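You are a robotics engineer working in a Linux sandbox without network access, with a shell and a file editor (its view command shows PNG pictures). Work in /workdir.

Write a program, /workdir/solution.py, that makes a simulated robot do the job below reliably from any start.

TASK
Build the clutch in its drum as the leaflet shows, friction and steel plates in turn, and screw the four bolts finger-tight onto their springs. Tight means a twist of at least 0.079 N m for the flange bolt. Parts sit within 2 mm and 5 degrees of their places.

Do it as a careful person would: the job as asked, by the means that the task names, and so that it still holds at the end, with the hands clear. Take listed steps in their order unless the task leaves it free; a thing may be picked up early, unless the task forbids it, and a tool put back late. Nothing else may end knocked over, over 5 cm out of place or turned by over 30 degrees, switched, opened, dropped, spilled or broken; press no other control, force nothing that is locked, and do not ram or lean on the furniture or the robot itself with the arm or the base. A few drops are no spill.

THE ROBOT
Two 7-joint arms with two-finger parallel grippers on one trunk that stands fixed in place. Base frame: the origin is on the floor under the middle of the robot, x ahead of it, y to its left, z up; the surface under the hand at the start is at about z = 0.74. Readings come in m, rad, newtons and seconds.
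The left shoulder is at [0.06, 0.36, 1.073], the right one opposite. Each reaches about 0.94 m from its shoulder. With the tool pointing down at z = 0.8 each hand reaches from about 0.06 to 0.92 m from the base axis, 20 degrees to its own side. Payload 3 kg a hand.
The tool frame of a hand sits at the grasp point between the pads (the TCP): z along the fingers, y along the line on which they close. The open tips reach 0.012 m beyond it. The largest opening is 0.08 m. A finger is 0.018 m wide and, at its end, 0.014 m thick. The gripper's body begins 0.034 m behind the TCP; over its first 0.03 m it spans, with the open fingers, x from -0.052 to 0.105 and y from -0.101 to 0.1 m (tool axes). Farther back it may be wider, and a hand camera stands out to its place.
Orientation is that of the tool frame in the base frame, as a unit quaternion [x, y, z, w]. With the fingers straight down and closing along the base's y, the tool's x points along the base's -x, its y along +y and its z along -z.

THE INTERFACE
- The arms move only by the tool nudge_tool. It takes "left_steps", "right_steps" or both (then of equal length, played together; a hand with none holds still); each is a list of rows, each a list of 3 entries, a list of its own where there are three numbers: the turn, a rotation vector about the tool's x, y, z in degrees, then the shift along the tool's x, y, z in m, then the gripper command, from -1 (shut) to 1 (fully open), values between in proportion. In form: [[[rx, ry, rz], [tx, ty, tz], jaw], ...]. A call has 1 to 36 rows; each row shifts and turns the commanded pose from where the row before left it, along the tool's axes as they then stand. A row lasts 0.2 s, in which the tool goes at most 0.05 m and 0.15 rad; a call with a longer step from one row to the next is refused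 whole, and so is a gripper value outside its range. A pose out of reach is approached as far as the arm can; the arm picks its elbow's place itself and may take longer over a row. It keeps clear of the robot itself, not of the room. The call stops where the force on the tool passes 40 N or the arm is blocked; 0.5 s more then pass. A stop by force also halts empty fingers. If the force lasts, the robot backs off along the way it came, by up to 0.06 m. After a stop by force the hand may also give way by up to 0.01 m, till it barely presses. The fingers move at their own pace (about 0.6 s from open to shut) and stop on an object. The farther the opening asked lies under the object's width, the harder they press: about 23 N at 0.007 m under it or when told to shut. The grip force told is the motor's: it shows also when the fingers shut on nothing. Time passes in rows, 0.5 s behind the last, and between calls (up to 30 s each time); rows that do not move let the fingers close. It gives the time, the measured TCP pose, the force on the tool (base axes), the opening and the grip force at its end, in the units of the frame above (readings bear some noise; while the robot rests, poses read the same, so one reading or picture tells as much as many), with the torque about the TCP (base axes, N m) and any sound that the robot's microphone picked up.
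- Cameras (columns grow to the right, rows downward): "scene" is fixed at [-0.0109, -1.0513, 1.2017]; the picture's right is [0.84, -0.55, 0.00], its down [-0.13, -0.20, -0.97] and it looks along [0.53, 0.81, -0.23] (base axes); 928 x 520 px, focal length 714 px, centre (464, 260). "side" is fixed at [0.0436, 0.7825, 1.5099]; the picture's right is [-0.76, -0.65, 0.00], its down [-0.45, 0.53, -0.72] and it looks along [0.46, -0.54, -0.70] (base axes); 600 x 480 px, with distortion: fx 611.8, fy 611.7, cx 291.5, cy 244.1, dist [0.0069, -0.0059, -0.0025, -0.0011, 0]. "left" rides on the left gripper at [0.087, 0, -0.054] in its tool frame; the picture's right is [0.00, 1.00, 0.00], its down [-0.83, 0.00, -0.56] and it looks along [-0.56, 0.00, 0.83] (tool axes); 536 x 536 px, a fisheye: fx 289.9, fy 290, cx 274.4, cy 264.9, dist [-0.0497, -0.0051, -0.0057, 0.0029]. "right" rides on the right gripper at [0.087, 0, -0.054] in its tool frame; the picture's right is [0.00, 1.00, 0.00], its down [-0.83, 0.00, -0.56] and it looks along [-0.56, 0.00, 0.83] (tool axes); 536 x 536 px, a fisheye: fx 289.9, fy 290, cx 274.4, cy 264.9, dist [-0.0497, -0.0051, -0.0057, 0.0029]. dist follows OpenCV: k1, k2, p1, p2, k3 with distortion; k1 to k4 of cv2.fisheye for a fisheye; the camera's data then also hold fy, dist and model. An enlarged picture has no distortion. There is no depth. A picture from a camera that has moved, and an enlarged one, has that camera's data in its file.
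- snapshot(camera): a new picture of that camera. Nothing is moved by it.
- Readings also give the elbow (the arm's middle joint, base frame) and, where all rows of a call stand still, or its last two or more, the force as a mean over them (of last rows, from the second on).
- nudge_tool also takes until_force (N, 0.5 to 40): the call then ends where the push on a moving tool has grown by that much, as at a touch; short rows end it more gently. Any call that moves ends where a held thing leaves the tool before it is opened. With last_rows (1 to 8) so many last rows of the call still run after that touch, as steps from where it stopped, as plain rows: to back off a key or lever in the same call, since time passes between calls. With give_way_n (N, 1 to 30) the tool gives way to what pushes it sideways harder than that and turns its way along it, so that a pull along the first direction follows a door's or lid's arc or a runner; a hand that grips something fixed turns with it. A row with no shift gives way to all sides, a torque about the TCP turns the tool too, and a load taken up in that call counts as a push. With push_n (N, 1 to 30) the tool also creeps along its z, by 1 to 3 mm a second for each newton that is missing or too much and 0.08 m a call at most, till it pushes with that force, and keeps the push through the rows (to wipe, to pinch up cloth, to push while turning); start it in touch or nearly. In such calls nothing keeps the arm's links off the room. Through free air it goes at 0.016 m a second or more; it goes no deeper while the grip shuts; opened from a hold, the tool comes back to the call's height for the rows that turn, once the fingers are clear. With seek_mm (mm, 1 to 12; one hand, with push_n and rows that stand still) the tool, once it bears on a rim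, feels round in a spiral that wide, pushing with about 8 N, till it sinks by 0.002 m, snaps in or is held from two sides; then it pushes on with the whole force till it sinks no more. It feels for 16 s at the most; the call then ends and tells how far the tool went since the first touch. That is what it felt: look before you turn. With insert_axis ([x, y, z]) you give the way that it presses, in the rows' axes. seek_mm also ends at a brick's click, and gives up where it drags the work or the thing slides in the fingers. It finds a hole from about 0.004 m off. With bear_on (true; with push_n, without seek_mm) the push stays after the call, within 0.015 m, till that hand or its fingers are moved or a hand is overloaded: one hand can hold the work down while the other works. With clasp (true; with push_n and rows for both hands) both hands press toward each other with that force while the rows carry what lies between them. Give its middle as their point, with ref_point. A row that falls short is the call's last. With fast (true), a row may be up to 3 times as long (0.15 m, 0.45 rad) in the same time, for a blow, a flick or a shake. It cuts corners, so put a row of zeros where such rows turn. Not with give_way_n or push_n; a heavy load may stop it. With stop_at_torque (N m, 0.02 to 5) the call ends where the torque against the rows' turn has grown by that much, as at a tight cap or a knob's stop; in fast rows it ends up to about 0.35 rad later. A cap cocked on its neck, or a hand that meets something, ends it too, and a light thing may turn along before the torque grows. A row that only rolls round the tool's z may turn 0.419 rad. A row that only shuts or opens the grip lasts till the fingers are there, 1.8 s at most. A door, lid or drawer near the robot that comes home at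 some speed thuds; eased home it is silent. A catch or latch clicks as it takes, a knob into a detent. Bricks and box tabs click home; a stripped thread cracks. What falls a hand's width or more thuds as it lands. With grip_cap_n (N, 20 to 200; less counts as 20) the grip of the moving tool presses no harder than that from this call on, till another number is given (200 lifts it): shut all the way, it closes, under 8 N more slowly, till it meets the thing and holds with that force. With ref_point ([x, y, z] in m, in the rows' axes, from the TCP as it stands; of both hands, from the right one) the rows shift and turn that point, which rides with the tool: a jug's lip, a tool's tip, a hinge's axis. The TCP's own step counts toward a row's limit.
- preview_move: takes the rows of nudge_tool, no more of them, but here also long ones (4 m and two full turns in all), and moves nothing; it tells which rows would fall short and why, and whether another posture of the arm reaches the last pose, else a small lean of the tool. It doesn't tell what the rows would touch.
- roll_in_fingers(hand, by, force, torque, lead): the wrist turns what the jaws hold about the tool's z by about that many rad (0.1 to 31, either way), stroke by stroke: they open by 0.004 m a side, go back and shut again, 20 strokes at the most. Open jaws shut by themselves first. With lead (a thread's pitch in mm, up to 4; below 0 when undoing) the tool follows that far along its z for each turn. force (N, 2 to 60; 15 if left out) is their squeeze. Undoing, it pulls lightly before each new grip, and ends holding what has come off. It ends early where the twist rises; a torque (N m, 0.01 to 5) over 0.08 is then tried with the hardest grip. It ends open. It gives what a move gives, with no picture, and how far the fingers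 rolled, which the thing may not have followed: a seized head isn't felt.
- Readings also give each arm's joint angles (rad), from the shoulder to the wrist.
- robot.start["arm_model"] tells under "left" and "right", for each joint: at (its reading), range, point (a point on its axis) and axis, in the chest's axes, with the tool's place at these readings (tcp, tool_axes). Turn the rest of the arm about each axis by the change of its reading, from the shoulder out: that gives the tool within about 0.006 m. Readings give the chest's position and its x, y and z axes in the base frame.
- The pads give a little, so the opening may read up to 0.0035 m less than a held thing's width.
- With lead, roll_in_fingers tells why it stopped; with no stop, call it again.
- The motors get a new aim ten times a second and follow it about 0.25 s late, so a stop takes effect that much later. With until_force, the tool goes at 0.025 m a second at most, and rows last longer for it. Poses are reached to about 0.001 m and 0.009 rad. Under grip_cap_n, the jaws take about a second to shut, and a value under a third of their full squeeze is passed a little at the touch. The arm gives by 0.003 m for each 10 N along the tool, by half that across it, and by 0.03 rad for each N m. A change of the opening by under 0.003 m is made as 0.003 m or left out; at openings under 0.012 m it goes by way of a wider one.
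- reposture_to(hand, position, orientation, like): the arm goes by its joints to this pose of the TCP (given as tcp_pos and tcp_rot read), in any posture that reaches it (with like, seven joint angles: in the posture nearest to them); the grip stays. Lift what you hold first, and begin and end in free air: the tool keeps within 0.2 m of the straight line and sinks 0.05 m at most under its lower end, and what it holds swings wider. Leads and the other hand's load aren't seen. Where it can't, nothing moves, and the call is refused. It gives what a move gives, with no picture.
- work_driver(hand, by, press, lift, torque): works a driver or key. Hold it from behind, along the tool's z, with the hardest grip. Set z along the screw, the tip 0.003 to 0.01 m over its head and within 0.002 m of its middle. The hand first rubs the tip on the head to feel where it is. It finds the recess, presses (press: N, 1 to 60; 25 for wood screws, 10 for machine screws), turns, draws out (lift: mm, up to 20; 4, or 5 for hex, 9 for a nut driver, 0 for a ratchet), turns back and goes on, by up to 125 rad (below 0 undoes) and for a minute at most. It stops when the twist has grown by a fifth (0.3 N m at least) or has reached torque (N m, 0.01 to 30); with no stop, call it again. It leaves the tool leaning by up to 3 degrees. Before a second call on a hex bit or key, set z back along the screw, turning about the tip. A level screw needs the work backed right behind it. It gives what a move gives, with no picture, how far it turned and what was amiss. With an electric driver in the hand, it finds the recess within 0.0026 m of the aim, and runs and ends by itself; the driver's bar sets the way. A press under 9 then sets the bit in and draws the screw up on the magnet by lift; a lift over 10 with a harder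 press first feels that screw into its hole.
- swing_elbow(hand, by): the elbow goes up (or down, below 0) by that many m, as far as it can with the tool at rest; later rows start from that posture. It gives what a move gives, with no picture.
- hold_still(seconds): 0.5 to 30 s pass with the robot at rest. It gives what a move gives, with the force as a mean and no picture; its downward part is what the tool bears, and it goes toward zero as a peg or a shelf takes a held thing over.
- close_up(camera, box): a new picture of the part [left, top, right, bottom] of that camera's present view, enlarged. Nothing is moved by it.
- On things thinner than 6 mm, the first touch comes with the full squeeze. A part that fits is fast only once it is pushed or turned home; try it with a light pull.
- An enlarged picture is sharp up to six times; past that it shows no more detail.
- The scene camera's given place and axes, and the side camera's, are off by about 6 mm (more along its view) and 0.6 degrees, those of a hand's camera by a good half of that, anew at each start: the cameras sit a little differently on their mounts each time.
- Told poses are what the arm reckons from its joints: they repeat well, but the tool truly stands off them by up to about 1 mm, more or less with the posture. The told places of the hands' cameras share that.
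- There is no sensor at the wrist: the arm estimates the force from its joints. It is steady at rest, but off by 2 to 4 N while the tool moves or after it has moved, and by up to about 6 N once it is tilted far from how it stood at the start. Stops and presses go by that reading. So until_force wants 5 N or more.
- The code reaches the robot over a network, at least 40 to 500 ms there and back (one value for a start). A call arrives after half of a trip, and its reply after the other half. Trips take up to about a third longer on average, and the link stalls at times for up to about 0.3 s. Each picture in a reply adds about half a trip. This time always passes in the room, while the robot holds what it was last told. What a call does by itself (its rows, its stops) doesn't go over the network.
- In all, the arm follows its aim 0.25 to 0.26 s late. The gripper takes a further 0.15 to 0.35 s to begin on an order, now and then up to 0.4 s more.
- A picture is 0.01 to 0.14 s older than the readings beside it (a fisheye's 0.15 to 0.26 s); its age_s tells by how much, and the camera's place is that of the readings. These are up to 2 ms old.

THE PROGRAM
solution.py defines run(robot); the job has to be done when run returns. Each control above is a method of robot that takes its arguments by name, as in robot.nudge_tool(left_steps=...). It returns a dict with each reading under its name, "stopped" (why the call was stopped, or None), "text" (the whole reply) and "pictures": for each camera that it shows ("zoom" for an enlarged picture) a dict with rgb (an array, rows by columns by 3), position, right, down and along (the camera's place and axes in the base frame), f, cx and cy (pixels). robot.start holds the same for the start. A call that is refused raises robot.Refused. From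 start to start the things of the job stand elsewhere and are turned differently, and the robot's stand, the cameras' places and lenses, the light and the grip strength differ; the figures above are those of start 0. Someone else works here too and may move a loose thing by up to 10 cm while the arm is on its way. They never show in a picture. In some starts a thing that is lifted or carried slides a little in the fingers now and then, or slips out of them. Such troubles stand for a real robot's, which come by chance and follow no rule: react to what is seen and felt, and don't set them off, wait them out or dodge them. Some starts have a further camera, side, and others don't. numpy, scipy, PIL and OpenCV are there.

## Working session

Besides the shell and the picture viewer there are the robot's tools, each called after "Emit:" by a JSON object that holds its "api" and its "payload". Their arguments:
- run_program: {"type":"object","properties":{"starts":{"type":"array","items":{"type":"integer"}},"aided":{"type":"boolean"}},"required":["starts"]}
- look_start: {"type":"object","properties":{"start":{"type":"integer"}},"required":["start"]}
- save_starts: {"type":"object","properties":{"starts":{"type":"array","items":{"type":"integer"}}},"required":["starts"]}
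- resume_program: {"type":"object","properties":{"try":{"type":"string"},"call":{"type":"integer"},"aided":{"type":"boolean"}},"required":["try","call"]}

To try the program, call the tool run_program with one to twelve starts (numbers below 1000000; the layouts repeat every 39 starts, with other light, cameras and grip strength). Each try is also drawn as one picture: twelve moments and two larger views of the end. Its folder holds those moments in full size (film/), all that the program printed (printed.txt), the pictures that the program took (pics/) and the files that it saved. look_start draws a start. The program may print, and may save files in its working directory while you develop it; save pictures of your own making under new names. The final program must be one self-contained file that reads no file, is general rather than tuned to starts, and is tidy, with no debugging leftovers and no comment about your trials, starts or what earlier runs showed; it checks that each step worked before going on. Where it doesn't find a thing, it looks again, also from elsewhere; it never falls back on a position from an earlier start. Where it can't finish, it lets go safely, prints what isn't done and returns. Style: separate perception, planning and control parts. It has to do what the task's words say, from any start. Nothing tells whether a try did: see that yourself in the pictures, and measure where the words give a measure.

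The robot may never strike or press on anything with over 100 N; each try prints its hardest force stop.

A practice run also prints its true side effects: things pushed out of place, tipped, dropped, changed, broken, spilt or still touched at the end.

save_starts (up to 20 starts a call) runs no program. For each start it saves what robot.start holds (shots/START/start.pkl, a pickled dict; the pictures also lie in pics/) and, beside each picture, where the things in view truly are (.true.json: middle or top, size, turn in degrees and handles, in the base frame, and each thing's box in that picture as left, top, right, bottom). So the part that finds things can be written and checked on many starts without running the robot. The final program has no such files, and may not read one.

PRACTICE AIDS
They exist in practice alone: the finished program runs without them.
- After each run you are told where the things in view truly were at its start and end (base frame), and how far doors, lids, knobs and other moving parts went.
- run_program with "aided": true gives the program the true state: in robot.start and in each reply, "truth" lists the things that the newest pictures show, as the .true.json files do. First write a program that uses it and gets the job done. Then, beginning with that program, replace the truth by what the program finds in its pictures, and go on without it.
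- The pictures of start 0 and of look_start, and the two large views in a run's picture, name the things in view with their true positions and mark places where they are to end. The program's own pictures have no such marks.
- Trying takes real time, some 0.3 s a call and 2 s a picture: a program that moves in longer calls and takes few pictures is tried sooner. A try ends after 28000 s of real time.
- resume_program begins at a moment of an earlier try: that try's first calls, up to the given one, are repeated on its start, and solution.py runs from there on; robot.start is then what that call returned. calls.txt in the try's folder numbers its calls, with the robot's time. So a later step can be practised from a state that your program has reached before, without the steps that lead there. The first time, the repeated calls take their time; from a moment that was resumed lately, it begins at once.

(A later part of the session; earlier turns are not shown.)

View /tmp/a.png

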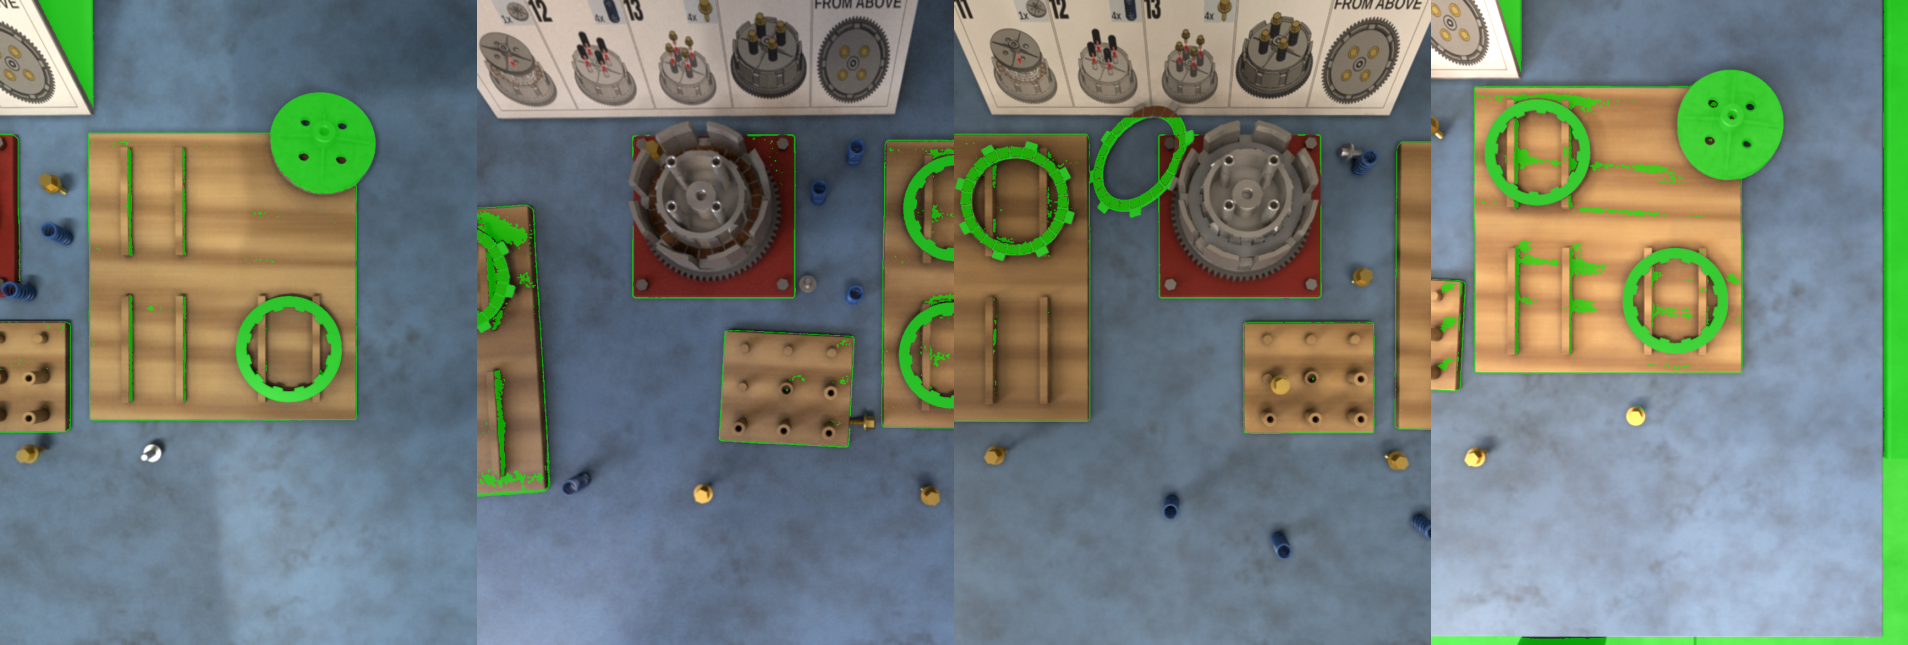

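```bash
cd /workdir && wc -l src/*.py && cat src/d_scene.py
```

```text
  115 src/a_geometry.py
  246 src/b_shapes.py
  284 src/c_vision.py
  278 src/d_scene.py
  339 src/e_planning.py
  125 src/f_control.py
  405 src/g_job.py
 1792 total


# ======================================================================================
# Perception: what lies where on the table
# ======================================================================================

LEVEL_SLACK = (10, 10, 1.5, 0.3, 0.3, 10)
FREE_SLACK = (5, 5, 5, 8, 8, 8)


def neighbours(things, point):
    """The things that may hide something at that point."""
    return [thing for thing in things if thing.shape.tubes and length(thing.middle - point) < thing.shape.radius + 45]


def blobs(mask, closing, opening, least_area):
    """The convex outlines of the large patches in a mask."""
    mask = cv2.morphologyEx(filled(mask, closing), cv2.MORPH_OPEN, disc(opening))
    return [hull[:, 0] for hull in map(cv2.convexHull, contours(mask)) if cv2.contourArea(hull) > least_area]


def peaks(merit, least, spacing, most):
    merit, found = merit.astype(np.float32), []
    while len(found) < most and merit.max() > least:
        found.append(np.array(cv2.minMaxLoc(merit)[3]))
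        cv2.circle(merit, found[-1].tolist(), round(spacing), 0, -1)
    return found


def silhouettes(view, things, margin):
    mask = np.zeros(view.size[::-1], np.uint8)
    for thing in things:
        skin = thing.shape.skin
        skin = skin[skin[:, 2] > BOARD_TOP] if thing.shape in (DRUM, PEGBOARD) else skin
        pixels = view.project(carry(thing.pose, skin))
        mask[tuple(pixels[view.within(pixels, 0)].round().astype(int).T[::-1])] = 1
    return cv2.dilate(mask, disc(margin)) > 0


def attitudes(shape, leans, step):
    """Turns that stand a shape upright or lean it by the given angles, all the way round."""
    upright = spun(np.eye(4), shape.period, 12 if shape.small else 4)
    return upright + [way @ turn(angle * Y) @ turn(shape.period / 2 * Z)
                      for angle in leans for way in spun(np.eye(4), 360, step)]


def centred(shape, attitude, middle):
    return shift(middle) @ attitude @ shift(-shape.height / 2 * Z)


def find_drum(views, level):
    found = []
    for view in views:
        scale = view.scale_at(level)
        for hull in blobs(cv2.dilate(filled(view.colours["red"], 1), disc(20 * scale)), 1, 1, (160 * scale) ** 2):
            middle, _, angle = cv2.minAreaRect(np.float32(view.point_at(hull, level + BASE_TOP)[:, :2]))
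            guesses = [shift((*middle, level)) @ turn((wrap(angle, 90) + more) * Z) for more in spread(4, 2)]
            found.append(locate(DRUM, guesses, grid(2, 14, 14, 0), 2, [view], (10, 10, 10, 0.001, 0.001, 5), tries=2))
    return max(found, key=lambda drum: drum.support, default=None)


def find_leaflet(views, drum):
    guesses = [shift(place(drum.pose) + 150 * X) @ turn(angle * Z) for angle in spread(6, 1)]
    return locate(LEAFLET, guesses, grid(3, 66, 180, 0), 3, views, (10, 10, 0.1, 0.1, 0.1, 2), [drum])


def find_boards(views, level):
    """The outlines of all wooden boards, and the pegboard if it is among them."""
    outlines, pegboards = [], []
    for view in views:
        scale = view.scale_at(level)
        for hull in blobs(view.colours["wood"], 1, 7 * scale, (50 * scale) ** 2):
            outlines.append(view.point_at(hull, level + BOARD_TOP))
            middle, sides, angle = cv2.minAreaRect(np.float32(outlines[-1][:, :2]))
            if 95 < min(sides) and max(sides) < 160:
                guesses = spun(shift((*middle, level)) @ turn(angle * Z), 360, 90)
                pegboards.append(locate(PEGBOARD, guesses, grid(1.5, 9, 9, 0), 1.5, [view], LEVEL_SLACK))
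    return outlines, sorted(pegboards, key=lambda board: board.support)[-1:]


def find_rails(views, middle, level, others):
    guesses = spun(shift((*middle[:2], level + RAIL_TOP)), 180, 3)
    return locate(RAILS, guesses, grid(1.5, 9, 9, 0), 1.5, views, LEVEL_SLACK, others)


def share_of_colour(view, colour, points):
    pixels = view.project(points)
    pixels = pixels[view.within(pixels)].round().astype(int)
    return view.colours[colour][pixels[:, 1], pixels[:, 0]].sum() / max(len(pixels), 1)


def is_lined(ring, view, others=()):
    """Whether the face of a ring shows the brown lining of a friction plate."""
    face = carry(ring, polar(49, np.arange(0, 360, 2.3), 2))
    return share_of_colour(view, "brown", face[view.clear(face, others)]) > 0.4


def find_large_parts(view, shapes, level, leans):
    """All large parts have a rim of the same size: rims are looked for first, then what is inside each."""
    corners = view.point_at(np.array([(0, 0), view.size]), level)
    offsets = grid(2.5, *(abs(corners[1] - corners[0])[:2] / 2 - 30), 0)
    rims = [shift(corners.mean(0) + height * Z) for height in (4, 18)]
    rims += [shift(corners.mean(0) + (6 + 54 * np.sin(np.radians(lean(way)))) * Z) @ way for way in attitudes(RIM, leans, 20)[1:]]
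    merits = np.array([view.likeness(*view.edges_of(RIM, rim), offsets, 3 * view.scale_at(level)) for rim in rims])
    which, merits, found = merits.argmax(0), merits.max(0) / len(RIM.fixed_edges), []
    while merits.max() > 0.45 and len(found) < 8:
        at = merits.argmax()
        merits[length(offsets - offsets[at], axis=1) < 25] = 0
        rim = refine(RIM, shift(offsets[at]) @ rims[which[at]], [view], (5, 5, 5, 2, 2, 1), reach=2).pose
        shifts = grid(2, 2, 2, 6) @ np.array([X, Y, 2.5 * unit(place(view.camera) - place(rim))])
        fits = [locate(shape, spun(rim @ shift(-shape.tubes[0][5] * Z), shape.period, 4), shifts, 2, [view], FREE_SLACK, tries=3)
                for shape in shapes if (shape is FRICTION) == is_lined(rim, view)]
        found += sorted(fits, key=lambda fit: fit.support)[-1:]
    return [thing for thing in found if thing.support > 0.35]


def find_small_parts(view, shapes, ground, known):
    """Springs and bolts are looked for at patches of their colours, pins and bolts at unexplained corners."""
    def fit(shape, pixel):
        guesses = []
        for attitude in attitudes(shape, shape.resting_leans, 30):
            rise = shape.height / 2 * attitude[2, 2] - carry(attitude, shape.hull)[:, 2].min()
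            floor = ground.height_at(view.point_at(pixel, ground.level + rise))
            guesses.append(centred(shape, attitude, view.point_at(pixel, floor + rise)))
        return locate(shape, guesses, grid(1.3, 9, 9, 0), 1.3, [view], (3, 3, 3, 4, 4, 8),
                      neighbours(known, place(guesses[0])), tries=3)

    def plausible(thing):
        core = carry(thing.pose, thing.shape.skin[::10])
        wooden, yellow = (share_of_colour(view, colour, core) for colour in ("wood", "yellow"))
        coloured = {SPRING: True, PIN: wooden + yellow < 0.4, BOLT: yellow > 0.03}[thing.shape]
        return coloured and thing.support > 0.28 and view.within(view.project(thing.outline(8))).all()

    scale, found = view.scale_at(ground.level), []
    for shape, colour in ((SPRING, "blue"), (BOLT, "yellow")):
        if shape in shapes:
            free = ~silhouettes(view, [thing for thing in known if thing.shape in (shape, LEAFLET)], 3 * scale)
            density = cv2.GaussianBlur(np.float32(view.colours[colour] & free), (0, 0), 6 * scale)
            found += [fit(shape, pixel) for pixel in peaks(density, 0.1, 19 * scale, 6)]
    corners = np.sqrt(cv2.cornerMinEigenVal(np.sqrt(view.image.mean(2) + 4), round(4 * scale)).clip(0))
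    density = cv2.GaussianBlur(corners * ~silhouettes(view, known + found, 5 * scale), (0, 0), 5 * scale)
    for pixel in peaks(density, 1.8 * np.median(corners), 20 * scale, 4):
        found += [fit(shape, pixel) for shape in (PIN, BOLT) if shape in shapes]
    return [thing for thing in found if plausible(thing)]


def find_again(thing, views, others):
    """A thing at about the pose in which it was last seen, if one of the views shows it there."""
    fits = [locate(thing.shape, [thing.pose], grid(1, 4, 4, 0), 1, [view], (2, 2, 0.5, 1, 1, 2), neighbours(others, thing.middle), tries=2)
            for view in views if view.within(view.project(thing.outline())).all()]
    return max((fit for fit in fits if fit.support > 0.35), key=lambda fit: fit.support, default=None)


def recognise(thing, views, others):
    """A thing's exact pose from close views: about as it was thought to lie, or else in any attitude."""
    shape = thing.shape
    near = grid(1.5, 8, 8, 9) if shape.small else grid(2, 6, 6, 8)
    fit = locate(shape, spun(thing.pose, shape.period, 12 if shape.small else 3), near, 1.5, views, FREE_SLACK, others)
    if fit.support > (0.7 if shape.small else 0.55):
        return fit
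    if shape.small:
        ways, step = attitudes(shape, np.arange(18, 91 if shape is SPRING else 181, 18), 18), 1.8
    else:
        ways, step = [way @ shift(-place(fit.pose)) @ fit.pose for way in map(turn, grid(6, 12, 12, 0))], 2.5
    guesses = [centred(shape, way, thing.middle) for way in ways]
    other = locate(shape, guesses, grid(step, 11, 11, 15), step, views, FREE_SLACK, others, tries=8)
    other = locate(shape, spun(other.pose, shape.period, 4), np.zeros((1, 3)), 1.0, views, FREE_SLACK, others)
    return max(fit, other, key=lambda found: found.support)


def recognise_held(shape, hold, view):
    """A thing between the fingers, where it may have slid along the pads or turned on them."""
    shape, step, tries = (SPRING_WIRE, 0.6, 10) if shape is SPRING else (shape, 1.0, 4)
    rolls = (0, -5, 5) if shape in (FRICTION, STEEL) else (0,)
    guesses = [view.tool @ turn((roll, pitch, 0)) @ spin for roll in rolls for pitch in spread(9, 3)
               for spin in spun(hold, shape.period * shape.small, 12 if shape is BOLT else 30)]
    fit = locate(shape, guesses, grid(step, 5, 1.3, 8) @ view.tool[:3, :3].T, step, [view], FREE_SLACK, tries=tries)
    sight = unit(fit.middle - place(view.camera))
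    fits = [refine(shape, shift(depth * sight) @ fit.pose, [view], FREE_SLACK, reach=0.6) for depth in spread(3, 1.5)]
    return max([fit] + fits, key=lambda found: found.support)


def find_offset(thing, view, others):
    """How far across the line of sight a thing lies from where it was thought to; None if it has gone."""
    if view.clear(carry(thing.pose, thing.shape.skin[::10]), others).mean() < 0.7:
        return np.eye(4)
    sight = unit(thing.middle - place(view.camera))
    seen = locate(thing.shape, [thing.pose], carry(swing(Z, sight), grid(1, 3, 3, 0)), 1, [view], (2, 2, 2, 0.3, 0.3, 2), others, tries=2)
    return shift(np.cross(sight, np.cross(seen.middle - thing.middle, sight))) if seen.support > 0.45 else None


def find_clutch(scene, view, held):
    """The frame in which the seats lie, as seen over a held part. The hub has some play in the drum, which is kept track of."""
    drum = locate(DRUM, [scene.drum.pose], grid(1, 2, 2, 1), 1, [view], (1, 1, 1, 0.001, 0.001, 0.5), scene.built + [held], tries=1)
    if drum.support < 0.4 or length(drum.middle - scene.drum.middle) > 3:
        drum = scene.drum
    if held.shape in (HUB, FRICTION):
        return drum.pose
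    hub, *others = scene.built
    if held.shape is not BOLT:
        seen = refine(HUB, drum.pose @ hub.seat, [view], (0.5, 0.5, 0.001, 0.001, 0.001, 1), others + [drum, held], reach=1)
        hub.seat = inverse(drum.pose) @ seen.pose if seen.support > 0.5 else hub.seat
    return drum.pose @ shift(place(hub.seat) * (1, 1, 0)) @ turn(wrap(heading(hub.seat), HUB.period) * Z)


def find_in_drum(part, views, others):
    """A part in its place, or hanging above it, level or with one side down; None if it is not there."""
    shape = part.shape
    fits = [locate(shape, spun(part.pose, shape.period * shape.small, 12), grid(1, 2, 2, 16) + 14 * Z, 1, views, FREE_SLACK, others)]
    if shape in PLATE_PITCH and fits[0].support < 0.7:
        cocked = [raised(part.pose, 54 * np.radians(slant)) @ way @ turn(slant * Y) @ inverse(way)
                  for slant in (3, 6, 9, 12, 15) for way in spun(np.eye(4), 360, 15)]
        fits += [locate(shape, cocked, grid(1.5, 2, 2, 3), 1.5, views, FREE_SLACK, others),
                 locate(shape, spun(part.pose, shape.period, 3), grid(1.5, 5, 5, 14) + 17 * Z, 1.5, views, FREE_SLACK, others)]
    found = max(fits, key=lambda fit: fit.support)
    mistaken = shape in PLATE_PITCH and is_lined(found.pose, views[0], others) != (shape is FRICTION)
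    return None if found.support < 0.4 or mistaken else found


class Relief:
    """The height of whatever stands on the table, in cells of 1 mm."""

    CORNER, CELLS = np.array([100, -800]), (1200, 1800)
    MARGINS = (0, 1, 2, 3, 5, 8)

    def __init__(self, level, boards, things):
        self.level, heights = level, np.full(self.CELLS, level, np.float32)
        for board in boards:
            cv2.fillConvexPoly(heights, np.int32((board[:, :2] - self.CORNER)[:, ::-1]), level + BOARD_TOP)
        for thing in things:
            skin = carry(thing.pose, thing.shape.skin)
            np.maximum.at(heights.ravel(), self.cells(skin), skin[:, 2].astype(np.float32))
        self.layers = [(cv2.dilate(heights, disc(margin)) if margin else heights).ravel() for margin in self.MARGINS]

    def cells(self, points):
        cells = (points[..., :2] - self.CORNER).astype(int)
        return np.ravel_multi_index((cells[..., 0], cells[..., 1]), self.CELLS, mode="clip")

    def height_at(self, point):
        return np.percentile(self.layers[0][self.cells(point + grid(2, 6, 6, 0))], 35)

    def depth(self, points, layer=-1):
        """How far the points have to rise to be clear of everything, by one of the margins."""
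        return (self.layers[layer][self.cells(points)] - points[..., 2]).max(-1)

    def clearance(self, points):
        """The widest of the margins that the points keep to all sides; -1 if they hit something."""
        cells, heights = self.cells(points), points[:, 2]
        for margin, layer in zip(self.MARGINS[::-1], self.layers[::-1]):
            near = layer[cells] > heights
            if not near.any():
                return margin
            cells, heights = cells[near], heights[near]
        return -1


class Scene:
    """What is known of the table: its fixtures, the loose parts, and the parts that are built in."""

    def __init__(self):
        self.level, self.drum, self.leaflet = 740.0, None, None
        self.boards, self.pegboards, self.rails, self.loose, self.built = [], [], [], [], []

    def things(self, but=None):
        things = [self.drum, self.leaflet] + self.pegboards + self.rails + self.built + self.loose
        return [thing for thing in things if thing and thing is not but]

    def next_shape(self):
        return next(iter(ORDER[len(self.built):]), None)

    def missing(self):
        return collections.Counter(ORDER) - collections.Counter(thing.shape for thing in self.built + self.loose)

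    def on_drum(self, point, margin=0.0):
        return length((point - self.drum.middle)[:2]) < 50 + margin

    def relief(self, but=None):
        return Relief(self.level, self.boards, self.things(but))
```

```bash
cd /workdir && cat src/c_vision.py
```

```text
# ======================================================================================
# Perception: fitting shapes to the edges in enlarged pictures of the hand cameras
# ======================================================================================

DIRECTIONS = 12


def disc(radius):
    size = 2 * max(1, round(radius)) + 1
    return cv2.getStructuringElement(cv2.MORPH_ELLIPSE, (size, size))


def contours(mask):
    return cv2.findContours(mask, cv2.RETR_EXTERNAL, cv2.CHAIN_APPROX_SIMPLE)[0]


def filled(mask, closing):
    """The mask without specks, narrow gaps and holes."""
    mask = cv2.morphologyEx(cv2.morphologyEx(np.uint8(mask), cv2.MORPH_OPEN, disc(1)), cv2.MORPH_CLOSE, disc(closing))
    return cv2.drawContours(mask, contours(mask), -1, 1, -1)


class Thing:
    """A shape at a pose. Support is the share of its edges that the pictures bore out; seat is its place in the drum."""

    def __init__(self, shape, pose, support=0.0, seat=None):
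        self.shape, self.pose, self.support, self.seat = shape, pose, support, seat

    @property
    def middle(self):
        return carry(self.pose, self.shape.height / 2 * Z)

    def outline(self, margin=0.0):
        """Points round the thing, `margin` away from it."""
        corners = carry(self.pose, self.shape.hull)
        return corners + margin * unit(corners - self.middle)


class View:
    """An enlarged picture together with the pose and opening of the hand that took it."""

    def __init__(self, picture, tool, mount, gap, table_colour):
        self.rgb = picture["rgb"]
        self.image = cv2.GaussianBlur(self.rgb.astype(np.float32), (0, 0), 0.8)
        self.focal, self.centre = picture["f"], np.array([picture["cx"], picture["cy"]]) - 0.5
        self.size = np.array(self.image.shape[1::-1])
        self.tool, self.camera, self.gap = tool, tool @ mount, gap
        self.table_colour, self.distances, self.blue_view = table_colour, None, None

    def chroma(self):
        """How much redder and how much bluer than the table each pixel is, as log ratios to green."""
        logs = np.log((cv2.GaussianBlur(self.image, (0, 0), 0.8) + 6) / (self.table_colour + 6))
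        return logs[..., 0] - logs[..., 1], logs[..., 2] - logs[..., 1]

    def colours(self):
        red, blue = self.chroma()
        yellow = (red > 0.12) & (blue < -0.1 - 1.7 * red)
        return {"blue": (blue > 0.15) & (blue - red > 0.25), "yellow": yellow, "red": (red > 0.75) & (blue > -0.55),
                "brown": (red > 0.45) & (blue < -0.45) & ~yellow, "wood": (red > 0.27) & (blue < -0.1 - 0.7 * red) & ~yellow}

    def showing(self, shape, point):
        """The view in which that shape is fitted: for a spring, the filled patches of its blue."""
        if shape is not SPRING:
            return self
        if self.blue_view is None:
            patches = filled(self.chroma()[1] > 0.11, 2 * self.scale(point))
            self.blue_view = copy.copy(self)
            self.blue_view.image = cv2.GaussianBlur(np.float32(np.dstack([100 * patches] * 3)), (0, 0), 1.5)
            self.blue_view.distances, self.blue_view.blue_view = None, self.blue_view
        return self.blue_view

    def project(self, points):
        seen = (points - place(self.camera)) @ self.camera[:3, :3]
        return seen[..., :2] / np.maximum(seen[..., 2:], 1.0) * self.focal + self.centre

    def point_at(self, pixels, level):
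        """Where the lines of sight through the pixels meet that level."""
        rays = ((pixels - self.centre) / self.focal) @ self.camera[:3, :2].T + axis(self.camera)
        return place(self.camera) + rays * (level - self.camera[2, 3]) / rays[..., 2:]

    def scale(self, point):
        """Pixels to the mm at that point."""
        return self.focal / max(20.0, (point - place(self.camera)) @ axis(self.camera))

    def scale_at(self, level):
        return self.scale(self.point_at(self.size / 2, level))

    def within(self, pixels, border=3):
        return ((pixels > border) & (pixels < self.size - 1 - border)).all(-1)

    def normals(self, points, tangents):
        along = unit(self.project(points + 0.1 * tangents) - self.project(points))
        return np.c_[-along[:, 1], along[:, 0]]

    def clear(self, points, others=()):
        """Which points neither the hand nor one of the other things hides."""
        to_tool = inverse(self.tool)
        hidden = hidden_by_boxes(hand_boxes(self.gap), carry(to_tool, points), place(to_tool @ self.camera))
        for other in others:
            back = inverse(other.pose)
            hidden |= hidden_by_tubes(other.shape.tubes, carry(back, points), place(back @ self.camera))
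        return ~hidden

    def edges_of(self, shape, pose, others=()):
        edges = shape.edges(place(inverse(pose) @ self.camera))
        points, tangents = carry(pose, edges[:, :3]), edges[:, 3:] @ pose[:3, :3].T
        clear = self.clear(points, others)
        return points[clear], tangents[clear]

    def edge_distances(self):
        """For each edge direction, every pixel's distance to the nearest edge of about that direction."""
        if self.distances is None:
            fine = broad = np.zeros((2, 1, 1), np.float32)
            for channel in cv2.split(self.image):
                smooth = cv2.GaussianBlur(np.sqrt(channel + 4), (0, 0), 1.0)
                slopes = np.stack([cv2.Sobel(smooth, cv2.CV_32F, *order, scale=100) for order in ((1, 0), (0, 1))])
                stronger = (slopes * slopes).sum(0) > (fine * fine).sum(0)
                fine = np.where(stronger, slopes, fine)
                broad = np.where(stronger, [cv2.GaussianBlur(slope, (0, 0), 3.0) for slope in slopes], broad)
            grain, (dx, dy) = max(4.0, np.percentile(length(fine - broad, axis=0), 35)), fine
            found = cv2.Canny(dx.astype(np.int16), dy.astype(np.int16), 2.5 * grain, 4 * grain, L2gradient=True) > 0
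            found &= length(fine, axis=0) - length(broad, axis=0) > 1.6 * grain
            direction = np.degrees(np.arctan2(dy, dx))
            self.distances = np.stack([
                cv2.distanceTransform(np.uint8(~(found & (abs(wrap(direction - 180 * k / DIRECTIONS, 180)) < 18))),
                                      cv2.DIST_L2, 3).clip(0, 255).round().astype(np.uint8) for k in range(DIRECTIONS)])
        return self.distances

    def likeness(self, points, tangents, offsets, tolerance):
        """For each offset, the sum over the shifted edge points of how near to a like edge they lie (0 to 1)."""
        normals = self.normals(points, tangents)
        bins = np.round(np.arctan2(normals[:, 1], normals[:, 0]) / np.pi * DIRECTIONS).astype(int) % DIRECTIONS
        start = ((points - place(self.camera)) @ self.camera[:3, :3]).astype(np.float32)
        moves = (offsets @ self.camera[:3, :3]).astype(np.float32)
        zoom = np.float32(self.focal) / np.maximum(moves[:, None, 2] + start[:, 2], 1)
        columns, rows = (((moves[:, None, k] + start[:, k]) * zoom + np.float32(self.centre[k] + 0.5)).astype(np.int32)
                         for k in (0, 1))
        inside = (columns > 0) & (columns < self.size[0]) & (rows > 0) & (rows < self.size[1])
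        distance = self.edge_distances().ravel()[((bins * self.size[1] + rows) * self.size[0] + columns) * inside]
        worth = np.clip(1 - np.arange(256, dtype=np.float32) / tolerance, 0, 1)
        return (worth[distance] * inside).sum(1)

    def edge_offsets(self, points, tangents, reach):
        """Along each edge point's normal: the offset to the picture's edge, the normal, and whether there is one."""
        pixels, normals = self.project(points), self.normals(points, tangents)
        steps = np.arange(-np.ceil(reach) - 1, np.ceil(reach) + 1.01, 0.5)
        profile = 0
        for aside in (-1.5, 0, 1.5):
            at = (pixels + aside * normals[:, ::-1] * (1, -1))[:, None] + normals[:, None] * steps[:, None]
            profile += cv2.remap(self.image, at.astype(np.float32), None, cv2.INTER_CUBIC,
                                 borderMode=cv2.BORDER_REPLICATE) / 3
        slope = length(profile[:, 2:] - profile[:, :-2], axis=2)
        before, here, after, steps = slope[:, :-2], slope[:, 1:-1], slope[:, 2:], steps[2:-2]
        merit = ((here >= after) & (here > before)) * here / (here + 12) * np.exp(-(steps / reach) ** 2)
        best = np.arange(len(points)), merit.argmax(1)
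        bend = np.minimum(before[best] - 2 * here[best] + after[best], -1e-6)
        offsets = steps[best[1]] + 0.25 * (before[best] - after[best]) / bend
        found = (merit[best] > 0) & (here[best] > 2.0) & self.within(pixels)
        return np.where(found, offsets, 0.0), normals, found


def pull_of_edges(view, points, tangents, frame, reach):
    """Normal equations for the small move (shift, turn) of `frame` that brings the points onto the edges."""
    if len(points) == 0:
        return np.zeros((6, 6)), np.zeros(6)
    offsets, normals, found = view.edge_offsets(points, tangents, reach)
    pixels = view.project(points)
    ways = [np.tile(way, (len(points), 1)) for way in frame[:3, :3].T]
    ways += [np.radians(np.cross(way, points - place(frame))) for way in ways]
    slopes = np.stack([((view.project(points + 0.01 * way) - pixels) * normals).sum(1) / 0.01 for way in ways], 1)
    weights = found / (1 + (offsets / (0.3 * reach)) ** 2) ** 2 / (0.5 * reach) ** 2
    return slopes.T @ (slopes * weights[:, None]), slopes.T @ (weights * offsets)


def settle_pose(start, slack, pulls, reaches):
    """Gauss-Newton steps from a pose that is trusted to within slack (three shifts, three turns)."""
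    pose, trust = start, np.diag(1 / np.square(np.asarray(slack, float)))
    for reach in reaches:
        strayed = inverse(start) @ pose
        matrix, vector = trust.copy(), -trust @ np.r_[place(strayed), rotation_of(strayed)]
        for more_matrix, more_vector in pulls(pose, reach):
            matrix, vector = matrix + more_matrix, vector + more_vector
        step = np.linalg.solve(matrix, vector)
        pose = pose @ shift(step[:3]) @ turn(step[3:])
    return pose


def support_of(shape, pose, views, others=()):
    borne, total = 0.0, 0
    for view in views:
        points, tangents = view.edges_of(shape, pose, others)
        shown = view.within(view.project(points))
        tolerance = max(3.0, 0.6 * view.scale(place(pose)))
        borne += view.likeness(points[shown], tangents[shown], np.zeros((1, 3)), tolerance)[0]
        total += max(shown.sum(), len(points) / 2, 12)
    return borne / total


def refine(shape, pose, views, slack, others=(), reach=1.5):
    """The thing whose edges best fit the views, from a pose that is good to about `reach`."""
    def pulls(at, share):
        return [pull_of_edges(view, *view.edges_of(shape, at, others), at, max(2.0, share * reach * view.scale(place(at))))
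                for view in views]

    pose = settle_pose(pose, slack, pulls, (1.2, 1, 0.8, 0.6, 0.5, 0.35, 0.25, 0.2, 0.2))
    return Thing(shape, pose, support_of(shape, pose, views, others))


def locate(shape, guesses, offsets, step, views, slack, others=(), tries=4):
    """The best fit among the guessed poses, each shifted by all the offsets, which lie `step` apart."""
    views, merits = [view.showing(shape, place(guesses[0])) for view in views], []
    for guess in guesses:
        borne, total = 0.0, 12
        for view in views:
            points, tangents = view.edges_of(shape, guess, others)
            some = np.random.default_rng(0).permutation(len(points))[:120]
            tolerance = max(3.0, 1.5 * step * view.scale(place(guess)))
            borne, total = borne + view.likeness(points[some], tangents[some], offsets, tolerance), total + len(some)
        merits.append(borne / total)
    merits, fits = np.array(merits), []
    for _ in range(tries):
        which, where = np.unravel_index(merits.argmax(), merits.shape)
        merits[which, length(offsets - offsets[where], axis=1) < 2.1 * step] = -1
        fits.append(refine(shape, shift(offsets[where]) @ guesses[which], views, slack, others, step))
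    return max(fits, key=lambda fit: fit.support)


def find_mount(views):
    """Where the camera sits on the hand, from views of the fingers that were made with the nominal mount."""
    def fingers(view, error):
        edges, frame = finger_edges(view.gap), view.tool @ error
        return carry(frame, edges[:, :3]), edges[:, 3:] @ frame[:3, :3].T

    def merit(error, offsets, tolerance):
        return sum(view.likeness(*fingers(view, error), offsets @ view.tool[:3, :3].T, tolerance) for view in views)

    def pulls(error, reach):
        return [pull_of_edges(view, *fingers(view, error), view.tool @ error, reach) for view in views]

    offsets = grid(1.0, 9, 9, 9) * (1, 1, 2) @ CAMERA_MOUNT[:3, :3].T
    merits, fits = merit(np.eye(4), offsets, 10.0), []
    for _ in range(4):
        best = offsets[merits.argmax()]
        merits[length(offsets - best, axis=1) < 2.5] = -1
        fits.append(settle_pose(shift(best), (5, 5, 5, 0.5, 0.5, 0.5), pulls, (10, 8, 6, 5, 4, 3, 3, 2, 2, 2)))
    error = max(fits, key=lambda fit: merit(fit, np.zeros((1, 3)), 3.0)[0])
    shown = sum(view.within(view.project(fingers(view, error)[0])).sum() for view in views)
    return inverse(error) @ CAMERA_MOUNT, merit(error, np.zeros((1, 3)), 3.0)[0] / max(shown, 1)


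def find_twist(thing, views):
    """By how much the camera is turned about the upright, from how a large thing seems to shift between two views."""
    first, second = (locate(thing.shape, [thing.pose], grid(1.5, 5, 5, 6), 1.5, [view], (5, 5, 5, 5, 5, 5)) for view in views)
    base = place(views[1].camera) - place(views[0].camera)
    twist = np.degrees(np.cross(base, second.middle - first.middle)[2] / (base @ base))
    return twist if min(first.support, second.support) > 0.45 and abs(twist) < 2 else 0.0


def overhead(tiles, low, high, level, scale=2.2):
    """Joins views from one place into a view straight down on the rectangle from corner low to corner high."""
    eye = place(tiles[0].camera)
    camera = shift(eye) @ DOWN @ turn(-90 * Z)
    size = tuple(int(side) for side in scale * np.subtract(high, low)[::-1])
    focal, centre = scale * (eye[2] - level), scale * (high - eye[:2])[::-1]
    rays = inverse([[focal, 0, centre[0] - 0.5], [0, focal, centre[1] - 0.5], [0, 0, 1]])
    total = 0
    for tile in tiles:
        lens = np.array([[tile.focal, 0, tile.centre[0]], [0, tile.focal, tile.centre[1]], [0, 0, 1]])
        weight = np.outer(np.hanning(tile.size[1]), np.hanning(tile.size[0])).astype(np.float32)[..., None] ** 2
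        total += cv2.warpPerspective(np.dstack([tile.rgb * weight, weight]),
                                     lens @ tile.camera[:3, :3].T @ camera[:3, :3] @ rays, size,
                                     flags=cv2.INTER_LINEAR | cv2.WARP_INVERSE_MAP)
    picture = {"rgb": total[..., :3] / (total[..., 3:] + 1e-20), "f": focal, "cx": centre[0], "cy": centre[1]}
    return View(picture, tiles[0].tool, inverse(tiles[0].tool) @ camera, tiles[0].gap, tiles[0].table_colour)


def table_colour_in(view):
    """The table is the bluer half of a survey view."""
    pixels = view.image[::4, ::4].reshape(-1, 3)
    blueness = (pixels[:, 2] + 6) / (pixels[:, 0] + 6)
    return np.median(pixels[blueness > np.median(blueness)], axis=0)
```

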